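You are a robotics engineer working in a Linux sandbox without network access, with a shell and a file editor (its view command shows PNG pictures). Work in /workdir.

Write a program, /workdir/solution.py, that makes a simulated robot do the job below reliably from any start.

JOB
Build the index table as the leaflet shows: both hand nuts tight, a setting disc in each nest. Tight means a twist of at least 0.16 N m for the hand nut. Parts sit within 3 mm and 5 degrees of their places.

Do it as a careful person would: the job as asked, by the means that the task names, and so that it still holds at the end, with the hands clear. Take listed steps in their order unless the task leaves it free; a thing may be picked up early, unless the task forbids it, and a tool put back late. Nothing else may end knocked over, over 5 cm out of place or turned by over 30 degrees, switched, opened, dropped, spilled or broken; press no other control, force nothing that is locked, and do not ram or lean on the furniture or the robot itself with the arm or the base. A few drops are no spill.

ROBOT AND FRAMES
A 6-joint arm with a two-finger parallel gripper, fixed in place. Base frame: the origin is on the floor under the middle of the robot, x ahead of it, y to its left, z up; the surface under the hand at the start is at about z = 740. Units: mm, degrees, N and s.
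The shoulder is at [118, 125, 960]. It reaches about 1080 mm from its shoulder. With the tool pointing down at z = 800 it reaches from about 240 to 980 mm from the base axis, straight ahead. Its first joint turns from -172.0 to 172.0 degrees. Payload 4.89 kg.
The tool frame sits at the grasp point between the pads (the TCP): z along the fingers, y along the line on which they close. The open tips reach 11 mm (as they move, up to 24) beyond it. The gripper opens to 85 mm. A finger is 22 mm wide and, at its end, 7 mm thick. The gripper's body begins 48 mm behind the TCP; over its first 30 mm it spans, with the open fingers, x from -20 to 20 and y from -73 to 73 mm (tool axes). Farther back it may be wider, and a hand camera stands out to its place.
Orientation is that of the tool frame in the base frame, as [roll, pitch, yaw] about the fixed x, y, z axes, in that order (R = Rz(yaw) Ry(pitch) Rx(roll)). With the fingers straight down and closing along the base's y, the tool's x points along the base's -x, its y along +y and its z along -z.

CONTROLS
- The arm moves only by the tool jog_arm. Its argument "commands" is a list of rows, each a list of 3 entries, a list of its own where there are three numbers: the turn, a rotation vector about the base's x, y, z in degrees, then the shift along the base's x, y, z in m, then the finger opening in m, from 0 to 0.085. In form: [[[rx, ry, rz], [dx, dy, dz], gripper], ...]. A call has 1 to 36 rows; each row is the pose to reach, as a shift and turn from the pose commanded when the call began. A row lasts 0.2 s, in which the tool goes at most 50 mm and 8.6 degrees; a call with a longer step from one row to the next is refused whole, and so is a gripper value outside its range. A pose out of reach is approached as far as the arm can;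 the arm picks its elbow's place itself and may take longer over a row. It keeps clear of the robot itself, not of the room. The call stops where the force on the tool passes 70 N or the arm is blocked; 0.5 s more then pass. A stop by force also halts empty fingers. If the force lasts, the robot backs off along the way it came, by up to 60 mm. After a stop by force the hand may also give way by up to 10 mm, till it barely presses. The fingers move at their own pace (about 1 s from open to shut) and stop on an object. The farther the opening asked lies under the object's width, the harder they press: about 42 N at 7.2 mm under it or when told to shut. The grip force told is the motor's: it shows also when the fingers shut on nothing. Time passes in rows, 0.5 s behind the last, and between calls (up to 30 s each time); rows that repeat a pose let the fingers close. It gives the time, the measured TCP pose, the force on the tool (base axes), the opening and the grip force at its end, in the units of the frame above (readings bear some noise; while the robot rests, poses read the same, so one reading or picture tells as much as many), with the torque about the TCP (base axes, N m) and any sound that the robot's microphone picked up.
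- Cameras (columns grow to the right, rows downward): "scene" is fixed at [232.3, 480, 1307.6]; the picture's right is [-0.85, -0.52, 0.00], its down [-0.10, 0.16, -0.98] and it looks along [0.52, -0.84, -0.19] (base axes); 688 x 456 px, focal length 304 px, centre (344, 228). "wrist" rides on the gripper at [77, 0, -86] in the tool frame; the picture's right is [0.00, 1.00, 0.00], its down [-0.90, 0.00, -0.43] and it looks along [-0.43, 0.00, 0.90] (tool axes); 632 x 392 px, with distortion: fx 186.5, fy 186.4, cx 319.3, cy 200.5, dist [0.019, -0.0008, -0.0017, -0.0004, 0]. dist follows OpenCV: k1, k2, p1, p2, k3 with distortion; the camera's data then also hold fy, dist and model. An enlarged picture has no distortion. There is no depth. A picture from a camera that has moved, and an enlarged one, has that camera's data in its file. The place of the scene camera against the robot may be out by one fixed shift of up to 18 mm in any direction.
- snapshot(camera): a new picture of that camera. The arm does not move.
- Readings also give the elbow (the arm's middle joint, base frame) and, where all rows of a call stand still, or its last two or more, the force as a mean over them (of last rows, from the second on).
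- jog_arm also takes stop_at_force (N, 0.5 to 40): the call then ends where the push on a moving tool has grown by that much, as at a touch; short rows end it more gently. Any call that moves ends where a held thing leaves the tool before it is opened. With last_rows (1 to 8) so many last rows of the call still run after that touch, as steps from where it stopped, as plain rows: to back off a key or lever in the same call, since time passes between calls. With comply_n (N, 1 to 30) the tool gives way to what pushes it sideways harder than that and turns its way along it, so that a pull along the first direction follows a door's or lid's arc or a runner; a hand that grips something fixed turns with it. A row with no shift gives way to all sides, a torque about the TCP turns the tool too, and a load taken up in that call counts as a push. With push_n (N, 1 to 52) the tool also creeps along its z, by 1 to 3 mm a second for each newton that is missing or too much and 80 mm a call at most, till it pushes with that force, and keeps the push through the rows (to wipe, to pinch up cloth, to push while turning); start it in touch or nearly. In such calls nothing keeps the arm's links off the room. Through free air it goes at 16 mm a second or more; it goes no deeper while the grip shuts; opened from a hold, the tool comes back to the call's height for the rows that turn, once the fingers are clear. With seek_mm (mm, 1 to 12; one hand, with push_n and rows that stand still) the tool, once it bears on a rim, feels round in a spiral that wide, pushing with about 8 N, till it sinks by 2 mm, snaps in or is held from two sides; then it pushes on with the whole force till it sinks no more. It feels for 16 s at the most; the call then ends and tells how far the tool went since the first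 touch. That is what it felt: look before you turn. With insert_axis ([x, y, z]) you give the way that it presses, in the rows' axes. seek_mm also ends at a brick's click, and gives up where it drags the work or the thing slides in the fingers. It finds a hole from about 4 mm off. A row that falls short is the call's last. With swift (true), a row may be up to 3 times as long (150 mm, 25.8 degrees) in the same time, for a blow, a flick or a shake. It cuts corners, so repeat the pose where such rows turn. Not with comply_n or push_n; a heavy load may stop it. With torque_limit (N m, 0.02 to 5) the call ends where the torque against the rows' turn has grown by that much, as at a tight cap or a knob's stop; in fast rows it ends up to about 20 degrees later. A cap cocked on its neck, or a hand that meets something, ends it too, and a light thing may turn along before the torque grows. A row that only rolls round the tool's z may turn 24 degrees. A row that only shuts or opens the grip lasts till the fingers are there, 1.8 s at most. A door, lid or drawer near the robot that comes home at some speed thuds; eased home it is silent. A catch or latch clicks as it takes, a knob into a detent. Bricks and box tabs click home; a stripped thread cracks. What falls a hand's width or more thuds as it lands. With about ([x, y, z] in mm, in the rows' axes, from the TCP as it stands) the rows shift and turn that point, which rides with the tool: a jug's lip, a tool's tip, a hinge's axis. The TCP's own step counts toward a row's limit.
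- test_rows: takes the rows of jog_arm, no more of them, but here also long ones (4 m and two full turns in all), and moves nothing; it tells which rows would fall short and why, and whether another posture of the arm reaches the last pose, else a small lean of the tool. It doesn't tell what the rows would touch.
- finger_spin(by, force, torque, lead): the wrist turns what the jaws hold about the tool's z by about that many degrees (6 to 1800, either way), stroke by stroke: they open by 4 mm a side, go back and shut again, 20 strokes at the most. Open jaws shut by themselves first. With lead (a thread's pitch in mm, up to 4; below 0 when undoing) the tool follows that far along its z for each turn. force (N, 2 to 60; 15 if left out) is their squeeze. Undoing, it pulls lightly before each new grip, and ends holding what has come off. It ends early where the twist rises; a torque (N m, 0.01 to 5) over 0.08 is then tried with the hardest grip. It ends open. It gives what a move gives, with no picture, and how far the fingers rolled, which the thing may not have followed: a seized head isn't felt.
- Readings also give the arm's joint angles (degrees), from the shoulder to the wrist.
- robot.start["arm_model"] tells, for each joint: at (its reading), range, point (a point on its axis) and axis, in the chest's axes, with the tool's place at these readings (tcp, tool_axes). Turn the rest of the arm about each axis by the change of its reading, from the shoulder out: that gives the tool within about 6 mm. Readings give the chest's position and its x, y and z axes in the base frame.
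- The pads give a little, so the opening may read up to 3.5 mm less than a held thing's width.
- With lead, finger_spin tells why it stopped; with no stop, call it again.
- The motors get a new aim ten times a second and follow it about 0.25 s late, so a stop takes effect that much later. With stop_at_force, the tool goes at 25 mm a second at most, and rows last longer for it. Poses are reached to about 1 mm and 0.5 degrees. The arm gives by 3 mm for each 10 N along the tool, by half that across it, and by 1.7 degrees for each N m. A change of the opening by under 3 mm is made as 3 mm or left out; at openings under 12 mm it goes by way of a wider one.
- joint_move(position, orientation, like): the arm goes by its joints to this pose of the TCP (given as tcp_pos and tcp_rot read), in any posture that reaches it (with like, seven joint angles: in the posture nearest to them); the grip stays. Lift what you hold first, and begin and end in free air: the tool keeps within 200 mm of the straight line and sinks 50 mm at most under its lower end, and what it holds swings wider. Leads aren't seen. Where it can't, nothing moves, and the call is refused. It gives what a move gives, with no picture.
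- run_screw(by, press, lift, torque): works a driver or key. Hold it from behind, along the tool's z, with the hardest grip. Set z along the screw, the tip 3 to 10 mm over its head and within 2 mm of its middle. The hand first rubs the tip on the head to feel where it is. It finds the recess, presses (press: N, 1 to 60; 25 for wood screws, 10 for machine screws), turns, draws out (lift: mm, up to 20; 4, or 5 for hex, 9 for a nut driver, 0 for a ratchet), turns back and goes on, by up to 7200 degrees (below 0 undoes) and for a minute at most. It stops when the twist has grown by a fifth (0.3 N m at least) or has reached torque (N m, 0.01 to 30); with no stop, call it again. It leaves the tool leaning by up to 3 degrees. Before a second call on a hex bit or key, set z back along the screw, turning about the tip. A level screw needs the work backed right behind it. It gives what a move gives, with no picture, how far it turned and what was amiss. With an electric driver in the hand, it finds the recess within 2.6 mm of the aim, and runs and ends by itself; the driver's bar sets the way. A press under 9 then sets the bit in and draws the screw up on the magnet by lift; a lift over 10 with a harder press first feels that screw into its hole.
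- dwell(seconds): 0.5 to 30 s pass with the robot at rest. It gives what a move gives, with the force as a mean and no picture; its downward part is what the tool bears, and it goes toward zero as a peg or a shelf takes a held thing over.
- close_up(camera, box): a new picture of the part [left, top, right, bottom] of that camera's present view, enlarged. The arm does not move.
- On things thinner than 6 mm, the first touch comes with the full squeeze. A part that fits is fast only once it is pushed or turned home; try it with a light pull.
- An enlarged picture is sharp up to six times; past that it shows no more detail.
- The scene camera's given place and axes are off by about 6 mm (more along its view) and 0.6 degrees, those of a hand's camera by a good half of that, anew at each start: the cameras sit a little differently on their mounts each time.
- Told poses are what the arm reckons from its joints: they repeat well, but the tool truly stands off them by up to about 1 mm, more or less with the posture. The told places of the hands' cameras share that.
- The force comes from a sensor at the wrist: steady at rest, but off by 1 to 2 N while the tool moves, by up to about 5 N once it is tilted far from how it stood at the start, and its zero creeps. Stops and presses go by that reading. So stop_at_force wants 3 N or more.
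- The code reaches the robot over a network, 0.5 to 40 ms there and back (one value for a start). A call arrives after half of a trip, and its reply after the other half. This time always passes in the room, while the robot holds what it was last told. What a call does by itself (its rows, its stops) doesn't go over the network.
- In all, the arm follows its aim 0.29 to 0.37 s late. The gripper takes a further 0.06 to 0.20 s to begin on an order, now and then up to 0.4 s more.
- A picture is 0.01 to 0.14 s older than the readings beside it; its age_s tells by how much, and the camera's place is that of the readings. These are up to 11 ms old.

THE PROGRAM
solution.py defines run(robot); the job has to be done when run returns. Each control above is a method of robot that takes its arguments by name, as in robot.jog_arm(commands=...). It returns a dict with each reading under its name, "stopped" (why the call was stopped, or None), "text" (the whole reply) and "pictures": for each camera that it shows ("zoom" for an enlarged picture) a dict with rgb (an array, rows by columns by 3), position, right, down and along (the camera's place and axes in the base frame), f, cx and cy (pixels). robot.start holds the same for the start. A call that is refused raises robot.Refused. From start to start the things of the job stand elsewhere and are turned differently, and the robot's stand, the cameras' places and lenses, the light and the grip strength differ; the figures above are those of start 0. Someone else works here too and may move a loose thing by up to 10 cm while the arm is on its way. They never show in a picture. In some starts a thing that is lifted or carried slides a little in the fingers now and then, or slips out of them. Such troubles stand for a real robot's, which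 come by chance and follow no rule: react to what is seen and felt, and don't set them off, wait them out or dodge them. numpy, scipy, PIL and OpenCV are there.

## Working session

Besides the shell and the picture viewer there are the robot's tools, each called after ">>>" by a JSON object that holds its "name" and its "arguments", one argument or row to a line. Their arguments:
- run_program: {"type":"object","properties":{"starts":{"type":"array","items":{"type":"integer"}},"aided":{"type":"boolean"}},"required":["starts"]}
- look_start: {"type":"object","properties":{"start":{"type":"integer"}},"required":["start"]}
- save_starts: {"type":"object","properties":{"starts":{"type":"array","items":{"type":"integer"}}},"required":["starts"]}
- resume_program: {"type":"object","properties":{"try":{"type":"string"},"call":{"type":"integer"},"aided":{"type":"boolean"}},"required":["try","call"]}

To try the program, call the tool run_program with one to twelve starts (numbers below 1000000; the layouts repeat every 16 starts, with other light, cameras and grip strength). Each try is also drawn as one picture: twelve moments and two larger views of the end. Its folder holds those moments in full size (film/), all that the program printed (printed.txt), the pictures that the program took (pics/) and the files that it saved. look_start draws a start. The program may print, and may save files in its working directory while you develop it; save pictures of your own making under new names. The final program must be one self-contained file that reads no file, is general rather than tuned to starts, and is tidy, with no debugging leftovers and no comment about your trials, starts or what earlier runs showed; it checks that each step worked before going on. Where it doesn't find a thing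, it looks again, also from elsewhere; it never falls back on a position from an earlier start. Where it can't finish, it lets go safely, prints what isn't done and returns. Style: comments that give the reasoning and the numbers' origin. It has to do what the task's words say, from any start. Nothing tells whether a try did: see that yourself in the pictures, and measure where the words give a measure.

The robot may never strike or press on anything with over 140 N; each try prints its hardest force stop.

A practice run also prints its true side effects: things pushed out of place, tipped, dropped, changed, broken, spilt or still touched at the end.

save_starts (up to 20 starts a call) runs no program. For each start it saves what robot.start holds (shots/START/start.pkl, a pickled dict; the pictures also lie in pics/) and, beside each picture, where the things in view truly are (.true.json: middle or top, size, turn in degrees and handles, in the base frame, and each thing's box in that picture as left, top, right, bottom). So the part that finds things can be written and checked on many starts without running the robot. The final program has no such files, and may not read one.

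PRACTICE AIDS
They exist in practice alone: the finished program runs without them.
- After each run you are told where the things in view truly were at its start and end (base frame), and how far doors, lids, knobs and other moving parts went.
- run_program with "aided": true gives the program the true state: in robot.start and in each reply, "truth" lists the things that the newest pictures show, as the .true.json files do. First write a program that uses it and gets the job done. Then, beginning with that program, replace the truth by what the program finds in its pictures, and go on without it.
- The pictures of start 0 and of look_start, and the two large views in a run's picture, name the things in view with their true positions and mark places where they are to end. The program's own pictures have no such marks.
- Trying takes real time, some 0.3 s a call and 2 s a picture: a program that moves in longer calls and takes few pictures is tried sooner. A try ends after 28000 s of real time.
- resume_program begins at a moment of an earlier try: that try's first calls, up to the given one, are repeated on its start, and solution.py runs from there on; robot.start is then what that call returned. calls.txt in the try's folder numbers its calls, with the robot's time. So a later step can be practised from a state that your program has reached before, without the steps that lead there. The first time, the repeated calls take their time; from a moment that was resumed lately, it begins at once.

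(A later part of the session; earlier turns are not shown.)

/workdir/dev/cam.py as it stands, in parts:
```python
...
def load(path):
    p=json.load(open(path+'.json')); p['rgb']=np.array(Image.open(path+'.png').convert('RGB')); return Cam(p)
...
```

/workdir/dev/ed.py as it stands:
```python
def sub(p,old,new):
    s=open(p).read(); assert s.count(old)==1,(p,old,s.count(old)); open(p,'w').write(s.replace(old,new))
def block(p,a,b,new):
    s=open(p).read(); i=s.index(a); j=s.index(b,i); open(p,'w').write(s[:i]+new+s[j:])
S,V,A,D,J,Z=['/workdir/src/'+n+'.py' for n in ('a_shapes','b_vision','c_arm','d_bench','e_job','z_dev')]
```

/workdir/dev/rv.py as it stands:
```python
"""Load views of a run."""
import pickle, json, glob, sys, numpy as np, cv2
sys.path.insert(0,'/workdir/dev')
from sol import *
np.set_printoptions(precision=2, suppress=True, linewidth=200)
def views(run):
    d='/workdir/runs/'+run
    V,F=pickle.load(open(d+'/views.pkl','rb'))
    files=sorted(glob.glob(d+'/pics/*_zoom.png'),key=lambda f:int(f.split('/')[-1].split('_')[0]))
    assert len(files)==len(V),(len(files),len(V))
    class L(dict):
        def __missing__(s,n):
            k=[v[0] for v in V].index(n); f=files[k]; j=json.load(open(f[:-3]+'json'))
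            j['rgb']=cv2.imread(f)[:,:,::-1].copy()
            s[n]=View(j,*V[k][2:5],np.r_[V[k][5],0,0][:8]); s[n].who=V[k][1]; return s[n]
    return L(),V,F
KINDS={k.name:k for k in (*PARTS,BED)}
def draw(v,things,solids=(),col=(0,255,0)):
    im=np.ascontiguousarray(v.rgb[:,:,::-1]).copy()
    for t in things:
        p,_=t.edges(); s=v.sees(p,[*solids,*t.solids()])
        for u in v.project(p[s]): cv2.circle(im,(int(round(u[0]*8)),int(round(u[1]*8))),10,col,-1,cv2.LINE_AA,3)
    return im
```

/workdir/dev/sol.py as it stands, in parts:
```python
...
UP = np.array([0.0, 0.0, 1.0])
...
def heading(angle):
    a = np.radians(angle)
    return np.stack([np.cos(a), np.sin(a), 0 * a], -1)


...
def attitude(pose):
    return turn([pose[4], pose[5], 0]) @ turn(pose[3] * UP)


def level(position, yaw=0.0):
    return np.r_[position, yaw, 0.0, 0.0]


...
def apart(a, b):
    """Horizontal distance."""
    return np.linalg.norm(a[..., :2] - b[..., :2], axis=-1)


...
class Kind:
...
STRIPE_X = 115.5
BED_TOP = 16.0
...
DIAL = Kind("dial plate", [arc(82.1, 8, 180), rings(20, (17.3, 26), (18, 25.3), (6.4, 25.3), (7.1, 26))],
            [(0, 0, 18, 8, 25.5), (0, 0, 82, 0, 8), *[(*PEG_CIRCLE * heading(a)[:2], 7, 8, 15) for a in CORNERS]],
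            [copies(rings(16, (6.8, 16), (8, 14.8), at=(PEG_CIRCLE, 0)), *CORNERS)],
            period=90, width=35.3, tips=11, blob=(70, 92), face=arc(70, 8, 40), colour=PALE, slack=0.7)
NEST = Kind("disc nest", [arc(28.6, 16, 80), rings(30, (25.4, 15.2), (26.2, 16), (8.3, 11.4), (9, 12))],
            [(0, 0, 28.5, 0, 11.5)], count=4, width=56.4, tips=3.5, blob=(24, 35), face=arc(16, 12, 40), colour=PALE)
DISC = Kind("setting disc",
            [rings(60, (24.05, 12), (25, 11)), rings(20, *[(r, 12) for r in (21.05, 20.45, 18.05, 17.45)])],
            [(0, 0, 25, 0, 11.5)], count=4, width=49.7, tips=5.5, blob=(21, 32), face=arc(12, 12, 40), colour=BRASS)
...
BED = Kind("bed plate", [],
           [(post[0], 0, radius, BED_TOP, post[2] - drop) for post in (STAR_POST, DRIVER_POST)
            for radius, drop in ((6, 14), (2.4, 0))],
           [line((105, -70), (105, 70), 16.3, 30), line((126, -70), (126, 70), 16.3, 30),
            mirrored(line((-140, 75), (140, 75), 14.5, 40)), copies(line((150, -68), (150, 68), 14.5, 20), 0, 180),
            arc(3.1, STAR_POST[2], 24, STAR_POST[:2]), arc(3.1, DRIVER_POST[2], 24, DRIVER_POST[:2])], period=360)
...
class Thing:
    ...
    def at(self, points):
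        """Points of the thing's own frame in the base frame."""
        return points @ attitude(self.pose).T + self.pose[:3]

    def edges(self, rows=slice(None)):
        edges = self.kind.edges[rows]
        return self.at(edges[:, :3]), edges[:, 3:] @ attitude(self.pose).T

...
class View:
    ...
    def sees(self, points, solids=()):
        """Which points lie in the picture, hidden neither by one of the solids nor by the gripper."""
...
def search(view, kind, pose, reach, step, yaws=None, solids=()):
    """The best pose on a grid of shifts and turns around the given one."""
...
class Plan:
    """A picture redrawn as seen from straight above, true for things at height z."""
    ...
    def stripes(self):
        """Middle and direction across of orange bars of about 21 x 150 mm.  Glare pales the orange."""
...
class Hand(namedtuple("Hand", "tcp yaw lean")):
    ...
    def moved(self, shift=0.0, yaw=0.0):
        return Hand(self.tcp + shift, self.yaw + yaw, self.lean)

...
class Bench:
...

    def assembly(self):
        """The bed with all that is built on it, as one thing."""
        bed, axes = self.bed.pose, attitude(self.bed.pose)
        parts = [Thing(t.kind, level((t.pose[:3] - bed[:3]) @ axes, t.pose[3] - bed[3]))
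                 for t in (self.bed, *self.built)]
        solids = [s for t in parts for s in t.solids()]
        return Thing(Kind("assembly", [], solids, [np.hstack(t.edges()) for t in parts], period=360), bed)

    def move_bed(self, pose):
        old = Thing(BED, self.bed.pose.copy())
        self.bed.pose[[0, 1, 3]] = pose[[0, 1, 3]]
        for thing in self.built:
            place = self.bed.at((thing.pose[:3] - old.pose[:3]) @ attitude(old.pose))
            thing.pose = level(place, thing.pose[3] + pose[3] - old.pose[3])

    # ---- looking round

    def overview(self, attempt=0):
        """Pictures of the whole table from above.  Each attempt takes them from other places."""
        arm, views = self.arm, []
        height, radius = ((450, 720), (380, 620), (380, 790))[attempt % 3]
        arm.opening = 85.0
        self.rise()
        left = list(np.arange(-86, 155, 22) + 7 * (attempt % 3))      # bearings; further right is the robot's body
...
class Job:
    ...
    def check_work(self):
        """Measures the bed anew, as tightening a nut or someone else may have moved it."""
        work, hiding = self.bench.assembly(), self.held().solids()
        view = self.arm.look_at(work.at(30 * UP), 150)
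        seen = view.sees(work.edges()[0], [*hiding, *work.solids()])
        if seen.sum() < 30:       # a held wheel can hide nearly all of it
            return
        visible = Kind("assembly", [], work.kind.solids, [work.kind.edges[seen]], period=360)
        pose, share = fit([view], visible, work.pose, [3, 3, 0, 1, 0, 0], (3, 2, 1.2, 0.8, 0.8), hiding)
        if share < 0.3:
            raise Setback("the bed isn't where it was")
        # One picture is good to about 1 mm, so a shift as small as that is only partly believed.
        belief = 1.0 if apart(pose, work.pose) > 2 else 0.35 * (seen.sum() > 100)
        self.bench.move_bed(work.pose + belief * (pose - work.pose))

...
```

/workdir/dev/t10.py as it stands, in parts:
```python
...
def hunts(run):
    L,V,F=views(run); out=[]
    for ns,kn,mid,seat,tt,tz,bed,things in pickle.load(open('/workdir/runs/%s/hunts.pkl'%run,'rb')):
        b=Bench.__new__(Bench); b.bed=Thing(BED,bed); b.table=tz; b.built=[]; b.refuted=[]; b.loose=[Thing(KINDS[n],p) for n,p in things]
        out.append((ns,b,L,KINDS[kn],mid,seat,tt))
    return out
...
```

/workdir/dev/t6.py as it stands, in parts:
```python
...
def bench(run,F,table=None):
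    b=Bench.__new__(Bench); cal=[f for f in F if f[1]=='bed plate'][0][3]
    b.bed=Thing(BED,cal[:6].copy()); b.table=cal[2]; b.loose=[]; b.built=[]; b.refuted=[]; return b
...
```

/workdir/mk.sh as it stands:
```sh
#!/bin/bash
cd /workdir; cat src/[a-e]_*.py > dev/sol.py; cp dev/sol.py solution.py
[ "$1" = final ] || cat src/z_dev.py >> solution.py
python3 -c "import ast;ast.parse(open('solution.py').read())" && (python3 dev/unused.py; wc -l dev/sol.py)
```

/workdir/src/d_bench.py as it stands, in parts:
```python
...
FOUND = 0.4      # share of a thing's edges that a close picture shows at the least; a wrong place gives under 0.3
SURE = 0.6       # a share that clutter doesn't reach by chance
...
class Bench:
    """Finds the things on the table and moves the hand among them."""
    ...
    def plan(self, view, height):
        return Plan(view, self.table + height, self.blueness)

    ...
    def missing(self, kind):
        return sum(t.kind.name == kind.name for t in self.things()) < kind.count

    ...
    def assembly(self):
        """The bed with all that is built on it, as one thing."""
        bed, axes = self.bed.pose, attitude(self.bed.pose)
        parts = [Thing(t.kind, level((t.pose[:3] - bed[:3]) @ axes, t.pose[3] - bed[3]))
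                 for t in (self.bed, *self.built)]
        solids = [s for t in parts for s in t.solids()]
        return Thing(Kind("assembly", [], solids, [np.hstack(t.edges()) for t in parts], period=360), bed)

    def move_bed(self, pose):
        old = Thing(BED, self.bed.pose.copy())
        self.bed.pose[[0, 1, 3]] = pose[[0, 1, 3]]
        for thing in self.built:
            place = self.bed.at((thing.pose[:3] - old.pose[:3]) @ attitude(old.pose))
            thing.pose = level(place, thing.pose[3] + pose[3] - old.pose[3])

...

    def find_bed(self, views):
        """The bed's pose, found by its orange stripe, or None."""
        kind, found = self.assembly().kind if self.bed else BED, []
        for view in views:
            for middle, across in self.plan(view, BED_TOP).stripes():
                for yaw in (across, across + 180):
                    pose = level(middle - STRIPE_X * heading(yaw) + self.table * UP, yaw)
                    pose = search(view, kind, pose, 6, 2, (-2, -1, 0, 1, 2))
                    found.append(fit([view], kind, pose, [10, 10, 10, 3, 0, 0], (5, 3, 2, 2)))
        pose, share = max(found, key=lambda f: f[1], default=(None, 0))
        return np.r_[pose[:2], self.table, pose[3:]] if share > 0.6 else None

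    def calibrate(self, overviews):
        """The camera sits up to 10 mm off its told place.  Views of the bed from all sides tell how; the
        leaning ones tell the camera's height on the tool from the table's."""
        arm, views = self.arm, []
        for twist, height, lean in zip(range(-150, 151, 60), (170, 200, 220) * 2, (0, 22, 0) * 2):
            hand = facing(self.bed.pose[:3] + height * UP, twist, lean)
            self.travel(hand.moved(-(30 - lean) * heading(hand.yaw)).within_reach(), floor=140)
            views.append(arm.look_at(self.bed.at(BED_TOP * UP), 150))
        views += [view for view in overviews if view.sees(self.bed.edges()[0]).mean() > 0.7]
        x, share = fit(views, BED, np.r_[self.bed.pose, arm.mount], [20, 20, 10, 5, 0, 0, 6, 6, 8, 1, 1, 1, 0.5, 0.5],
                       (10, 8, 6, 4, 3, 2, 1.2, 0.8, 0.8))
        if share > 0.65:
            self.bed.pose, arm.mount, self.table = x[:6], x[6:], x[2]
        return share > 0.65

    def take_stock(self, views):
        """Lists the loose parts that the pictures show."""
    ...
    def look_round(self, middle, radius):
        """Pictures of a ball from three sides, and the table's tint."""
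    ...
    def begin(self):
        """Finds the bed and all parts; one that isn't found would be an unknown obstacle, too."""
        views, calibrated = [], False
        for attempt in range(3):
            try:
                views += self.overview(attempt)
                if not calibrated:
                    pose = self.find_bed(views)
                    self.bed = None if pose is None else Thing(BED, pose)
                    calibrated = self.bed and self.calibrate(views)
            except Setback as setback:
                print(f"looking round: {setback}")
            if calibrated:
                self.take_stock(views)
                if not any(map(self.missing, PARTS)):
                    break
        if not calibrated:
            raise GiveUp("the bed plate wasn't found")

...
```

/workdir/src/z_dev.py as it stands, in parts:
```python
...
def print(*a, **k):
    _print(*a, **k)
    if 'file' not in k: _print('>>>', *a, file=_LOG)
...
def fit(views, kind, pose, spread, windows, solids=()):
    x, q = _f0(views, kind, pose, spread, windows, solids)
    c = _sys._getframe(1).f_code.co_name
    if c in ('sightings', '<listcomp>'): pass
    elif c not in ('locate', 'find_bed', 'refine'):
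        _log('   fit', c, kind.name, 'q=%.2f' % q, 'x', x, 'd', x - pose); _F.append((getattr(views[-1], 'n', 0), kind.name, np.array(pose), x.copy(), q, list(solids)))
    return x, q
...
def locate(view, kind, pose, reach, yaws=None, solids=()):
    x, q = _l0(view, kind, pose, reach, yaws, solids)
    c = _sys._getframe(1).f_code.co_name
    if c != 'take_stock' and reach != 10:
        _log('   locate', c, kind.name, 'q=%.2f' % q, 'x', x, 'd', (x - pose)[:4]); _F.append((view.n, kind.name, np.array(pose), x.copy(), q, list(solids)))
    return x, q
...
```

```bash
cd /workdir; cat dev/t20.py; ls dev/*.py | tr '\n' ' '; grep -n "def " dev/rp.py 2>/dev/null; awk '/^#/{n=substr($1,2)+0} n>=343&&n<=365' runs/053_start108/dev.txt | grep -E 'picture|overview' | cut -c1-120
```

```text
# t20.py run:n ... : picture n with its last logged fit
from rv import *
out=[]
for a in sys.argv[1:]:
    run,n=a.split(':'); n=int(n); L,V,F=views(run); v=L[n]
    f=[f for f in F if f[0]==n][0]
    im=draw(v,[Thing(KINDS[f[1]],f[3][:6])],f[5])
    im=cv2.resize(im,(632,392),interpolation=cv2.INTER_AREA); cv2.putText(im,'%s #%d q=%.2f'%(run[-4:],n,f[4]),(3,14),0,0.5,(255,0,255)); out.append(im)
while len(out)%2: out.append(out[0]*0)
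cv2.imwrite('/tmp/m.png',np.vstack([np.hstack(out[k:k+2]) for k in range(0,len(out),2)]))
dev/ba0.py dev/ba1.py dev/cal.py dev/cam.py dev/data.py dev/ed.py dev/last.py dev/mont.py dev/motion0.py dev/mv.py dev/mv2.py dev/orth.py dev/peek.py dev/qstat.py dev/rv.py dev/sol.py dev/sol_old.py dev/t1.py dev/t10.py dev/t11.py dev/t12.py dev/t13.py dev/t14.py dev/t15.py dev/t16.py dev/t17.py dev/t18.py dev/t19.py dev/t2.py dev/t20.py dev/t21.py dev/t22.py dev/t23.py dev/t3.py dev/t30.py dev/t4.py dev/t5.py dev/t6.py dev/t7.py dev/t8.py dev/t9.py dev/t_cal.py dev/t_mask.py dev/t_part.py dev/t_rz.py dev/t_stock.py dev/t_surv.py dev/unused.py dev/vis.py dev/x_drop.py dev/x_lay.py dev/x_limit.py dev/x_nut.py dev/x_q.py dev/x_tip.py dev/x_turn.py #344 t=585.0 travel<overview n=16 p=[ 501.8 -519.2 1191.2] y=-132.0 l=0.0 e=[ 0.2 -0.3 -0.1] r=[-0.   0.1 -0. ] F=[-0.6,
#345 picture overview<look_again
#346 t=588.1 travel<overview n=11 p=[ 270.6 -669.1 1191.2] y=-154.0 l=0.0 e=[-0.1 -0.  -0.1] r=[ 0.3 -0.1  0. ] F=[0.0, 
#347 picture overview<look_again
#348 t=591.0 travel<overview n=11 p=[  -0.1 -721.3 1191.2] y=-176.0 l=0.0 e=[-0.4  0.4 -0.1] r=[-0.1 -0.   0.1] F=[0.1, 
#349 picture overview<look_again
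#350 t=596.7 travel<overview n=24 p=[ 659.9 -292.8 1191.2] y=-110.0 l=0.0 e=[ 0.4  0.4 -0.1] r=[-0.1 -0.2 -0.2] F=[-1.0,
#351 picture overview<look_again
#355 picture inspect<recheck
#356 t=607.6 rise<overview n=1 p=[ 461.1 -528.9  912. ] y=115.6 l=0.0 e=[-0.   0.5  0.7] r=[-0.2  0.   0. ] F=[-0.2, 0.7
#357 t=613.0 travel<overview n=23 p=[ 501.8 -518.8 1191.5] y=-132.0 l=0.0 e=[0.2 0.1 0.2] r=[-0.  -0.  -0.1] F=[-0.8, 0.
#358 picture overview<look_again
#359 t=616.0 travel<overview n=11 p=[ 270.7 -669.7 1191.3] y=-154.0 l=0.0 e=[ 0.  -0.6 -0. ] r=[ 0.2 -0.1 -0.1] F=[-0.6,
#360 picture overview<look_again
#361 t=619.0 travel<overview n=11 p=[   0.1 -721.7 1191.1] y=-176.0 l=0.0 e=[-0.2  0.  -0.2] r=[-0.2 -0.   0.1] F=[-0.1,
#362 picture overview<look_again
#363 t=624.6 travel<overview n=24 p=[ 659.5 -293.1 1191.7] y=-110.0 l=0.0 e=[0.  0.1 0.4] r=[-0.2  0.2 -0.2] F=[-0.5, -0
#364 picture overview<look_again
```

```bash
cd /workdir/dev; cat rv.py; cat > t31.py <<'E'
from rv import *
import pickle
L,V,F=views('053_start108')
vs=[L[n] for n in (345,347,349,351)]
for v in vs:
    p=Plan(v,741.3+BED_TOP,None)
    print(v.n if hasattr(v,'n') else '', list(p.stripes()))
cv2.imwrite('/tmp/m.png',np.vstack([np.hstack([cv2.resize(v.rgb[...,::-1],(760,470)) for v in vs[k:k+2]]) for k in (0,2)]))
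E
python3 t31.py
```

```text
"""Load views of a run."""
import pickle, json, glob, sys, numpy as np, cv2
sys.path.insert(0,'/workdir/dev')
from sol import *
np.set_printoptions(precision=2, suppress=True, linewidth=200)
def views(run):
    d='/workdir/runs/'+run
    V,F=pickle.load(open(d+'/views.pkl','rb'))
    files=sorted(glob.glob(d+'/pics/*_zoom.png'),key=lambda f:int(f.split('/')[-1].split('_')[0]))
    assert len(files)==len(V),(len(files),len(V))
    class L(dict):
        def __missing__(s,n):
            k=[v[0] for v in V].index(n); f=files[k]; j=json.load(open(f[:-3]+'json'))
            j['rgb']=cv2.imread(f)[:,:,::-1].copy()
            s[n]=View(j,*V[k][2:5],np.r_[V[k][5],0,0][:8]); s[n].who=V[k][1]; return s[n]
    return L(),V,F
KINDS={k.name:k for k in (*PARTS,BED)}
def draw(v,things,solids=(),col=(0,255,0)):
    im=np.ascontiguousarray(v.rgb[:,:,::-1]).copy()
    for t in things:
        p,_=t.edges(); s=v.sees(p,[*solids,*t.solids()])
        for u in v.project(p[s]): cv2.circle(im,(int(round(u[0]*8)),int(round(u[1]*8))),10,col,-1,cv2.LINE_AA,3)
    return im
 []
 []
 []
 []
```

View /tmp/m.png

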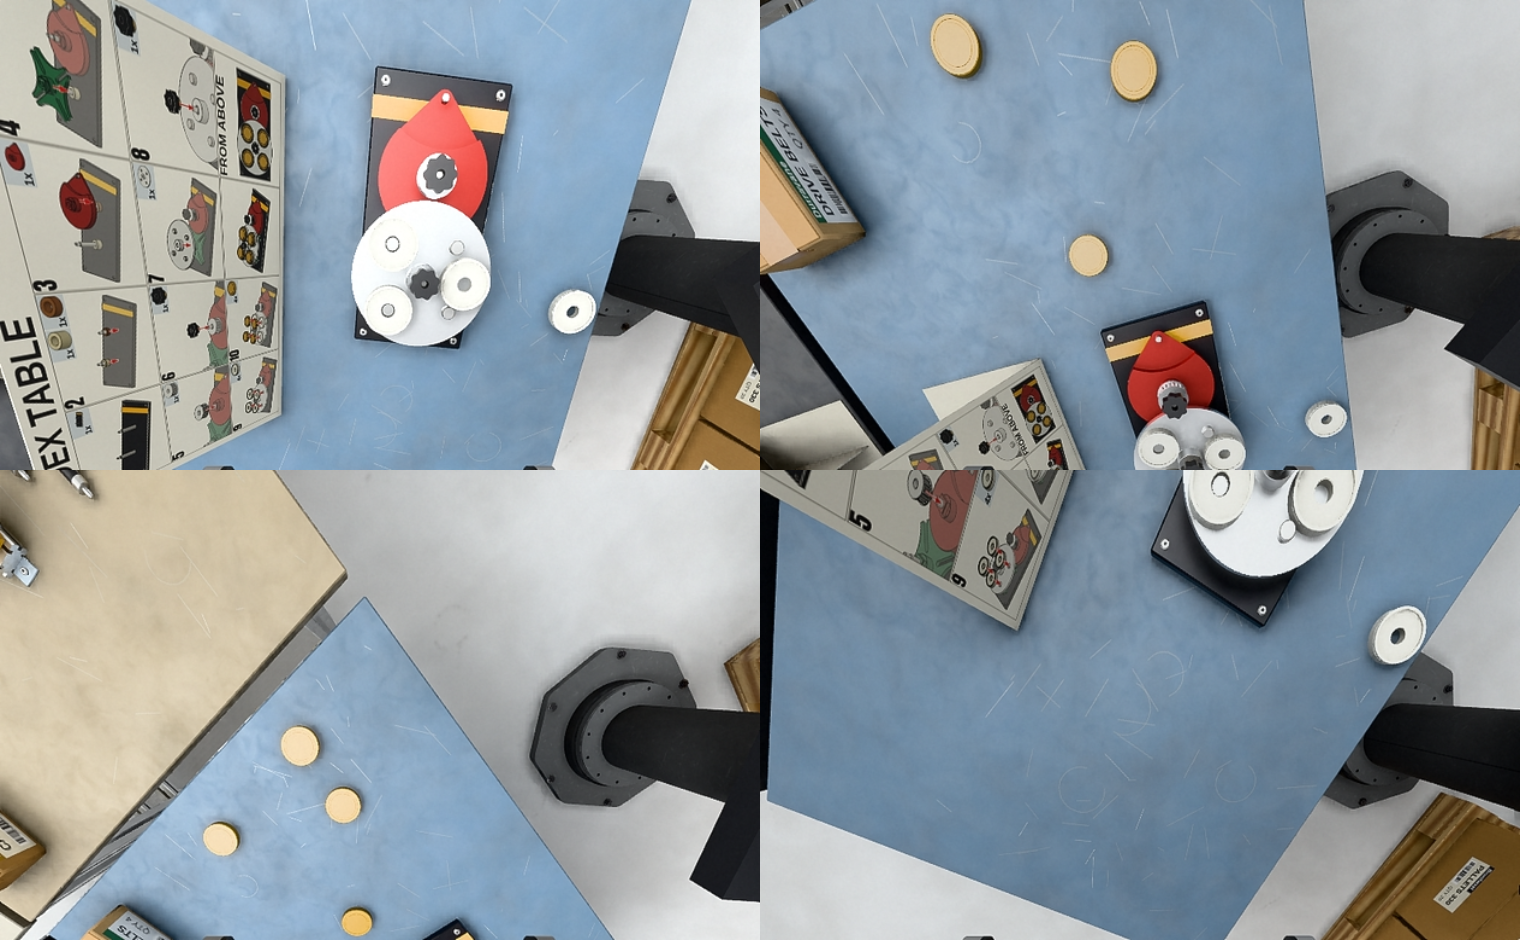

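```bash
cd /workdir; PYTHONPATH=dev python3 - <<'E'
from ed import *
block(D,'    def find_bed(self, views):','    def calibrate(','''    def best_bed(self, kind, guesses):
        """The best of some pictures' rough poses of the bed, and the share of edges found."""
        found = [fit([view], kind, pose, [10, 10, 10, 3, 0, 0], (5, 3, 2, 2)) for view, pose in guesses]
        pose, share = max(found, key=lambda f: f[1], default=(np.zeros(6), 0))
        return np.r_[pose[:2], self.table, pose[3:]], share

    def find_bed(self, views):
        """The bed, found by its orange stripe, or None."""
        guesses = []
        for view in views:
            for middle, across in self.plan(view, BED_TOP).stripes():
                for yaw in (across, across + 180):
                    pose = level(middle - STRIPE_X * heading(yaw) + self.table * UP, yaw)
                    guesses.append((view, search(view, BED, pose, 6, 2, (-2, -1, 0, 1, 2))))
        pose, share = self.best_bed(BED, guesses)
        return Thing(BED, pose) if share > SURE else None

    def track_bed(self, views):
        """Finds the bed again, as it may have been moved.  The driver hides part of the stripe, so all edges serve."""
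        work, yaws = self.assembly(), np.arange(-30, 31, 2.5)
        views = sorted(views, key=lambda view: -view.sees(work.edges()[0]).sum())[:2]
        pose, share = self.best_bed(work.kind, [(v, search(v, work.kind, work.pose, 108, 4, yaws)) for v in views])
        if share < FOUND:
            pose = work.pose
        close, _ = self.look_round(pose[:3], 150)       # a picture from afar can be out by 3 mm
        pose, share = fit(close, work.kind, pose, [5, 5, 0, 2, 0, 0], (6, 4, 3, 2, 1.2, 0.8))
        if share > FOUND:
            self.move_bed(pose)

''')
sub(D,'''                    pose = self.find_bed(views)
                    self.bed = None if pose is None else Thing(BED, pose)
''','''                    self.bed = self.find_bed(views)
''')
block(D,'''            pose = self.find_bed(views)
            if pose is not None and''','            self.take_stock(views)\n            if self.missing(kind)','            self.track_bed(views)\n')
sub(Z,"('locate', 'find_bed', 'refine')","('locate', 'best_bed', 'refine')")
E
./mk.sh; grep -n "def look_again" -A16 src/d_bench.py; cat > dev/t32.py <<'E'
from rv import *
import os, time
rng=np.random.default_rng(1)
class A: pass
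for d in sorted(glob.glob('/workdir/runs/0[345]*/hunts.pkl')):
    run=d.split('/')[-2]
    if run[:3] not in sys.argv[1:]: continue
    I=pickle.load(open(d,'rb'))
    if not I or len(I[0])<8: continue
    try: L,V,F=views(run)
    except Exception as e: continue
    ns,kind,spot,seat,tt,table,bed,things=I[0]
    prev=[v for v in V if v[0]<ns[0]]; ov=[]
    for v in prev[::-1]:
        if v[1].startswith('overview'): ov.append(L[v[0]])
        elif ov: break
    b=Bench.__new__(Bench); b.table=table; b.loose=[]; b.bed=Thing(BED,bed.copy())
    b.built=[Thing(KINDS[n],p.copy()) for n,p in things if p[2]>table+10 and apart(p,bed)<130]
    for k in range(2):
        off=level(rng.uniform(0,100)*heading(rng.uniform(0,360)),rng.uniform(-25,25))*(k>0)
        b.move_bed(bed+off); t=time.time()
        work,yaws=b.assembly(),np.arange(-30,31,2.5)
        vs=sorted(ov,key=lambda v:-v.sees(work.edges()[0]).sum())[:2]
        pose,share=b.best_bed(work.kind,[(v,search(v,work.kind,work.pose,108,4,yaws)) for v in vs])
        print(run,len(b.built),'off',off[[0,1,3]].round(),'err',(pose-bed)[[0,1,3]],'q=%.2f'%share,'%.1fs'%(time.time()-t),flush=True)
E
cd dev; timeout 560 python3 t32.py 037 043 044 052 053
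```

```text
1786 dev/sol.py
340:    def look_again(self, kind, last_seen, seat):
341-        """Looks round afresh, until all parts of a kind are accounted for."""
342-        for attempt in range(3):
343-            views = self.overview(attempt)
344-            self.track_bed(views)
345-            self.take_stock(views)
346-            if self.missing(kind):
347-                # A part close against the bed doesn't show as a stray, so later rounds take in its ends and sides.
348-                places = [[last_seen, seat], *([self.bed.at(way * side) for way in (1, -1)]
349-                                               for side in np.array([[150, 0, 0], [0, 90, 0]]))][attempt]
350-                self.hunt(kind, places, seat, FOUND - 0.03 * attempt)      # clutter scores up to 0.33
351-            if not self.missing(kind):
352-                return
353-
354-    def free_spot(self, thing, space):
355-        """The nearest bare spot where a part can be gripped from straight above, with `space` round it if it can be."""
356-        taken = ~cv2.morphologyEx(np.uint8(self.bare), cv2.MORPH_CLOSE, np.ones((5, 5))).astype(bool)
037_start41 12 off [ 0. -0. -0.] err [-0.74 -0.98  0.35] q=0.62 13.1s
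037_start41 12 off [-36.  88.  -4.] err [-0.69 -1.06  0.42] q=0.62 13.1s
043_start1000 8 off [-0.  0.  0.] err [-0.89 -0.63 -0.01] q=0.75 5.8s
043_start1000 8 off [ 0. -3.  2.] err [-0.91 -0.65 -0.03] q=0.74 5.8s
043_start1006 3 off [ 0. -0. -0.] err [ 0.64  0.76 -0.13] q=0.68 3.1s
043_start1006 3 off [30. 34. -5.] err [ 0.68  0.72 -0.11] q=0.68 3.5s
043_start1010 0 off [-0.  0.  0.] err [ 0.06 -0.08  0.07] q=0.91 1.7s
043_start1010 0 off [-28.   3.  24.] err [ 0.02 -0.    0.02] q=0.91 1.8s
043_start1026 3 off [-0. -0.  0.] err [ 0.03 -0.36  0.08] q=0.83 3.1s
043_start1026 3 off [15. 23. 23.] err [ 0.05 -0.39  0.06] q=0.83 3.2s
043_start1031 4 off [0. 0. 0.] err [-0.43  0.32 -0.02] q=0.85 3.7s
043_start1031 4 off [-59. -51.  21.] err [-0.4   0.39 -0.01] q=0.86 4.4s
043_start1034 4 off [-0. -0. -0.] err [-0.26  0.73 -0.3 ] q=0.80 3.9s
043_start1034 4 off [-4. -5. 18.] err [-0.24  0.75 -0.29] q=0.79 3.9s
044_start1023 5 off [-0.  0.  0.] err [ 0.39 -0.06 -0.02] q=0.89 4.5s
044_start1023 5 off [-51.  -3.  13.] err [ 0.36 -0.06 -0.03] q=0.89 5.3s
053_start108 10 off [ 0. -0.  0.] err [ -6.49 -14.11   0.28] q=0.67 7.9s
053_start108 10 off [28. 73. 15.] err [ -6.49 -14.11   0.29] q=0.67 8.8s
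```

```bash
cd /workdir; PYTHONPATH=dev python3 - <<'E'
from ed import *
block(D,'    def assembly(self):','    # ---- looking round','''    def riders(self, base):
        """What has been built on the bed, or what turns with the dial."""
        return [t for t in self.built if base is self.bed or t.kind in (NEST, DISC)]

    def assembly(self, base):
        """The bed or the dial with its riders, as one thing."""
        pose, axes = base.pose, attitude(base.pose)
        parts = [Thing(t.kind, level((t.pose[:3] - pose[:3]) @ axes, t.pose[3] - pose[3]))
                 for t in (base, *self.riders(base))]
        solids = [s for t in parts for s in t.solids()]
        return Thing(Kind("assembly", [], solids, [np.hstack(t.edges()) for t in parts], period=360), pose)

    def update(self, base, pose):
        """Notes a new place and yaw of the bed or the dial, and so of its riders."""
        old = base.pose.copy()
        base.pose[[0, 1, 3]] = pose[[0, 1, 3]]
        for thing in self.riders(base):
            thing.pose = level(base.at((thing.pose[:3] - old[:3]) @ attitude(old)), thing.pose[3] + pose[3] - old[3])

''')
sub(D,'work, yaws = self.assembly(), ','work, yaws = self.assembly(self.bed), ')
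sub(D,'''        if share > FOUND:
            self.move_bed(pose)
''','''        if share > FOUND:
            self.update(self.bed, pose)
        for dial in (t for t in self.built if t.kind is DIAL):       # its lock leaves it a few degrees of play
            pose, share = locate(close[1], self.assembly(dial).kind, dial.pose, 1, yaws / 5, self.solids(but=dial))
            if share > FOUND:
                self.update(dial, level(dial.pose[:3], pose[3]))
''')
sub(J,'self.bench.assembly(), self','self.bench.assembly(self.bench.bed), self')
sub(J,'self.bench.move_bed(work.pose +','self.bench.update(self.bench.bed, work.pose +')
E
./mk.sh; grep -n "move_bed\|assembly()" src/*.py; cat > dev/t33.py <<'E'
from rv import *
import os, time
rng=np.random.default_rng(1)
for d in sorted(glob.glob('/workdir/runs/0[2345]*/hunts.pkl')):
    run=d.split('/')[-2]
    I=[i for i in pickle.load(open(d,'rb')) if len(i)==8 and i[3] is not None and apart(i[2],i[6])<110]
    if not I: continue
    try: L,V,F=views(run)
    except Exception as e: continue
    ns,kind,spot,seat,tt,table,bed,things=I[0]
    close=[L[n] for n in ns]
    b=Bench.__new__(Bench); b.table=table; b.loose=[]; b.bed=Thing(BED,bed.copy())
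    b.built=[Thing(KINDS[n],p.copy()) for n,p in things if p[2]>table+10 and apart(p,bed)<130]
    if run=='053_start108': b.update(b.bed,bed+level([-6.5,-14.1,0])); bed=b.bed.pose.copy()
    work=b.assembly(b.bed); s=f'{run} {len(b.built)}'
    for k in range(3):
        pose,share=fit(close,work.kind,bed+level(3*heading(120*k),rng.uniform(-1,1)),[5,5,0,2,0,0],(6,4,3,2,1.2,0.8))
        s+=' %s q=%.2f'%((pose-bed)[[0,1,3]].round(1),share)
    for dial in (t for t in b.built if t.kind is DIAL):
        y=dial.pose[3]
        for off in (-3,0,3):
            b.update(dial,level(dial.pose[:3],y+off))
            pose,share=locate(close[1],b.assembly(dial).kind,dial.pose,1,np.arange(-30,31,2.5)/5,b.solids(but=dial))
            s+=' | %.1f q=%.2f'%(pose[3]-y,share)
    print(s,flush=True)
E
cd dev; timeout 560 python3 t33.py
```

```text
1794 dev/sol.py
031_start32 7 [ 0.1  0.1 -0.1] q=0.82 [ 0.1  0.1 -0.1] q=0.82 [ 0.1  0.1 -0.1] q=0.82 | -0.0 q=0.59 | 0.1 q=0.61 | 0.1 q=0.61
031_start38 7 [-0.4 -0.1 -0.1] q=0.72 [-0.4 -0.1 -0.1] q=0.72 [-0.4 -0.2 -0.1] q=0.72 | -0.0 q=0.63 | 0.2 q=0.61 | 0.6 q=0.54
032_start16 12 [-0.   0.1  0. ] q=0.73 [-0.   0.1  0. ] q=0.73 [-0.   0.1  0. ] q=0.73 | 0.1 q=0.62 | 0.1 q=0.61 | 0.1 q=0.62
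032_start18 5 [-0.1  0.1 -0.2] q=0.90 [-0.1  0.1 -0.2] q=0.90 [-0.1  0.1 -0.2] q=0.90
032_start19 7 [0.1 0.  0.1] q=0.85 [0.1 0.  0.1] q=0.85 [0.1 0.  0.1] q=0.85 | -0.0 q=0.80 | 0.2 q=0.80 | 0.2 q=0.80
032_start20 5 [0.1 0.2 0. ] q=0.81 [0.1 0.2 0. ] q=0.81 [0.1 0.2 0. ] q=0.81
032_start21 8 [-0.1 -0.   0. ] q=0.80 [-0.1 -0.   0. ] q=0.81 [-0.1 -0.   0.1] q=0.80 | -0.2 q=0.65 | -0.2 q=0.65 | -0.2 q=0.65
032_start22 8 [-0.1 -0.1  0. ] q=0.90 [-0.1 -0.1  0. ] q=0.90 [-0.1 -0.1  0. ] q=0.90 | 0.0 q=0.90 | 0.0 q=0.90 | 0.0 q=0.90
034_start16 7 [-0.2 -0.1  0.1] q=0.81 [-0.2 -0.1  0.1] q=0.81 [-0.2 -0.1  0.1] q=0.81 | 0.2 q=0.77 | 0.2 q=0.77 | 0.2 q=0.77
034_start18 5 [ 0.  -0.1  0.1] q=0.92 [ 0.  -0.1  0.1] q=0.92 [ 0.  -0.1  0.1] q=0.92
034_start19 7 [-0.1 -0.1  0.1] q=0.84 [-0.1 -0.1  0.1] q=0.84 [-0.1 -0.1  0.1] q=0.84 | -0.1 q=0.80 | -0.1 q=0.80 | 0.1 q=0.80
034_start20 2 [0.3 0.3 0. ] q=0.75 [0.3 0.4 0. ] q=0.76 [0.3 0.3 0. ] q=0.75
034_start21 7 [-0.2 -0.1 -0. ] q=0.83 [-0.2 -0.1 -0. ] q=0.83 [-0.2 -0.1 -0. ] q=0.83 | -0.4 q=0.67 | -0.4 q=0.69 | -0.4 q=0.69
034_start22 7 [-0.2  0.1  0. ] q=0.88 [-0.2  0.1  0. ] q=0.88 [-0.2  0.1  0. ] q=0.88 | -0.1 q=0.82 | -0.1 q=0.82 | -0.1 q=0.82
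034_start32 12 [-0.   0.3 -0.3] q=0.73 [-0.   0.3 -0.3] q=0.73 [-0.   0.3 -0.3] q=0.73 | -0.5 q=0.59 | -0.5 q=0.59 | -0.5 q=0.59
034_start38 3 [ 0.1  0.2 -0.1] q=0.76 [ 0.2  0.2 -0.1] q=0.76 [ 0.1  0.2 -0.1] q=0.76
035_start18 13 [0.1 0.1 0. ] q=0.64 [0.1 0.1 0. ] q=0.64 [0.1 0.1 0. ] q=0.64 | 0.5 q=0.59 | 0.5 q=0.59 | 0.5 q=0.59
035_start20 5 [0.1 0.4 0.1] q=0.78 [0.1 0.4 0.1] q=0.78 [0.1 0.4 0.1] q=0.77
035_start22 7 [ 0.1  0.1 -0.2] q=0.85 [ 0.1  0.1 -0.2] q=0.85 [ 0.1  0.1 -0.2] q=0.84 | -0.1 q=0.80 | -0.1 q=0.79 | -0.1 q=0.79
035_start38 3 [ 0.2  0.2 -0.2] q=0.73 [ 0.2  0.2 -0.2] q=0.73 [ 0.2  0.2 -0.2] q=0.73
036_start17 2 [-0.1  0.3 -0. ] q=0.80 [-0.1  0.3 -0. ] q=0.80 [-0.1  0.3 -0. ] q=0.80
036_start20 1 [ 0.4  0.4 -0. ] q=0.76 [0.4 0.4 0. ] q=0.76 [0.4 0.4 0. ] q=0.76
036_start23 2 [0.  0.2 0. ] q=0.74 [0.  0.2 0.1] q=0.74 [0.  0.2 0.1] q=0.74
036_start24 7 [-0.   0.1  0. ] q=0.88 [-0.   0.1  0. ] q=0.88 [-0.   0.1  0. ] q=0.88 | -0.2 q=0.81 | -0.1 q=0.83 | -0.0 q=0.83
036_start38 7 [-0.1 -0.1 -0. ] q=0.83 [-0.1 -0.1 -0. ] q=0.84 [-0.1 -0.1 -0. ] q=0.84 | -0.2 q=0.73 | -0.1 q=0.72 | -0.1 q=0.72
037_start41 12 [ 0.3  0.4 -0. ] q=0.67 [ 0.3  0.4 -0. ] q=0.68 [ 0.3  0.4 -0. ] q=0.67 | 0.4 q=0.48 | 0.4 q=0.48 | 0.4 q=0.48
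043_start1006 3 [ 0.3  0.1 -0.1] q=0.58 [ 0.3  0.1 -0.1] q=0.59 [ 0.3  0.1 -0.1] q=0.58
043_start1010 0 [ 0.7 -0.4  0.1] q=0.95 [ 0.7 -0.4  0.1] q=0.94 [ 0.7 -0.4  0.1] q=0.95
043_start1026 3 [0.2 0.  0.1] q=0.74 [0.2 0.1 0.1] q=0.74 [0.2 0.  0.1] q=0.74
043_start1031 4 [0.6 0.4 0. ] q=0.82 [0.6 0.4 0. ] q=0.82 [0.6 0.4 0. ] q=0.82
053_start108 10 [ 0.2 -0.1  0.2] q=0.61 [ 0.2 -0.1  0.2] q=0.61 [ 0.2 -0.1  0.2] q=0.61 | 2.6 q=0.59 | 2.7 q=0.58 | 2.7 q=0.59
```

```bash
cd /workdir && awk 'length>120' src/[a-e]*.py | head; cat mk.sh; wc -l src/*.py solution.py; ls runs | tail -20
```

```text
#!/bin/bash
cd /workdir; cat src/[a-e]_*.py > dev/sol.py; cp dev/sol.py solution.py
[ "$1" = final ] || cat src/z_dev.py >> solution.py
python3 -c "import ast;ast.parse(open('solution.py').read())" && (python3 dev/unused.py; wc -l dev/sol.py)
   248 src/a_shapes.py
   278 src/b_vision.py
   177 src/c_arm.py
   459 src/d_bench.py
   632 src/e_job.py
    86 src/z_dev.py
  1880 solution.py
  3760 total
049_start1007
049_start1014
050_start1007
051_start1007
052_start100
052_start101
052_start102
052_start103
052_start96
052_start97
052_start98
052_start99
053_start104
053_start105
053_start106
053_start107
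053_start108
053_start109
053_start110
053_start111
```

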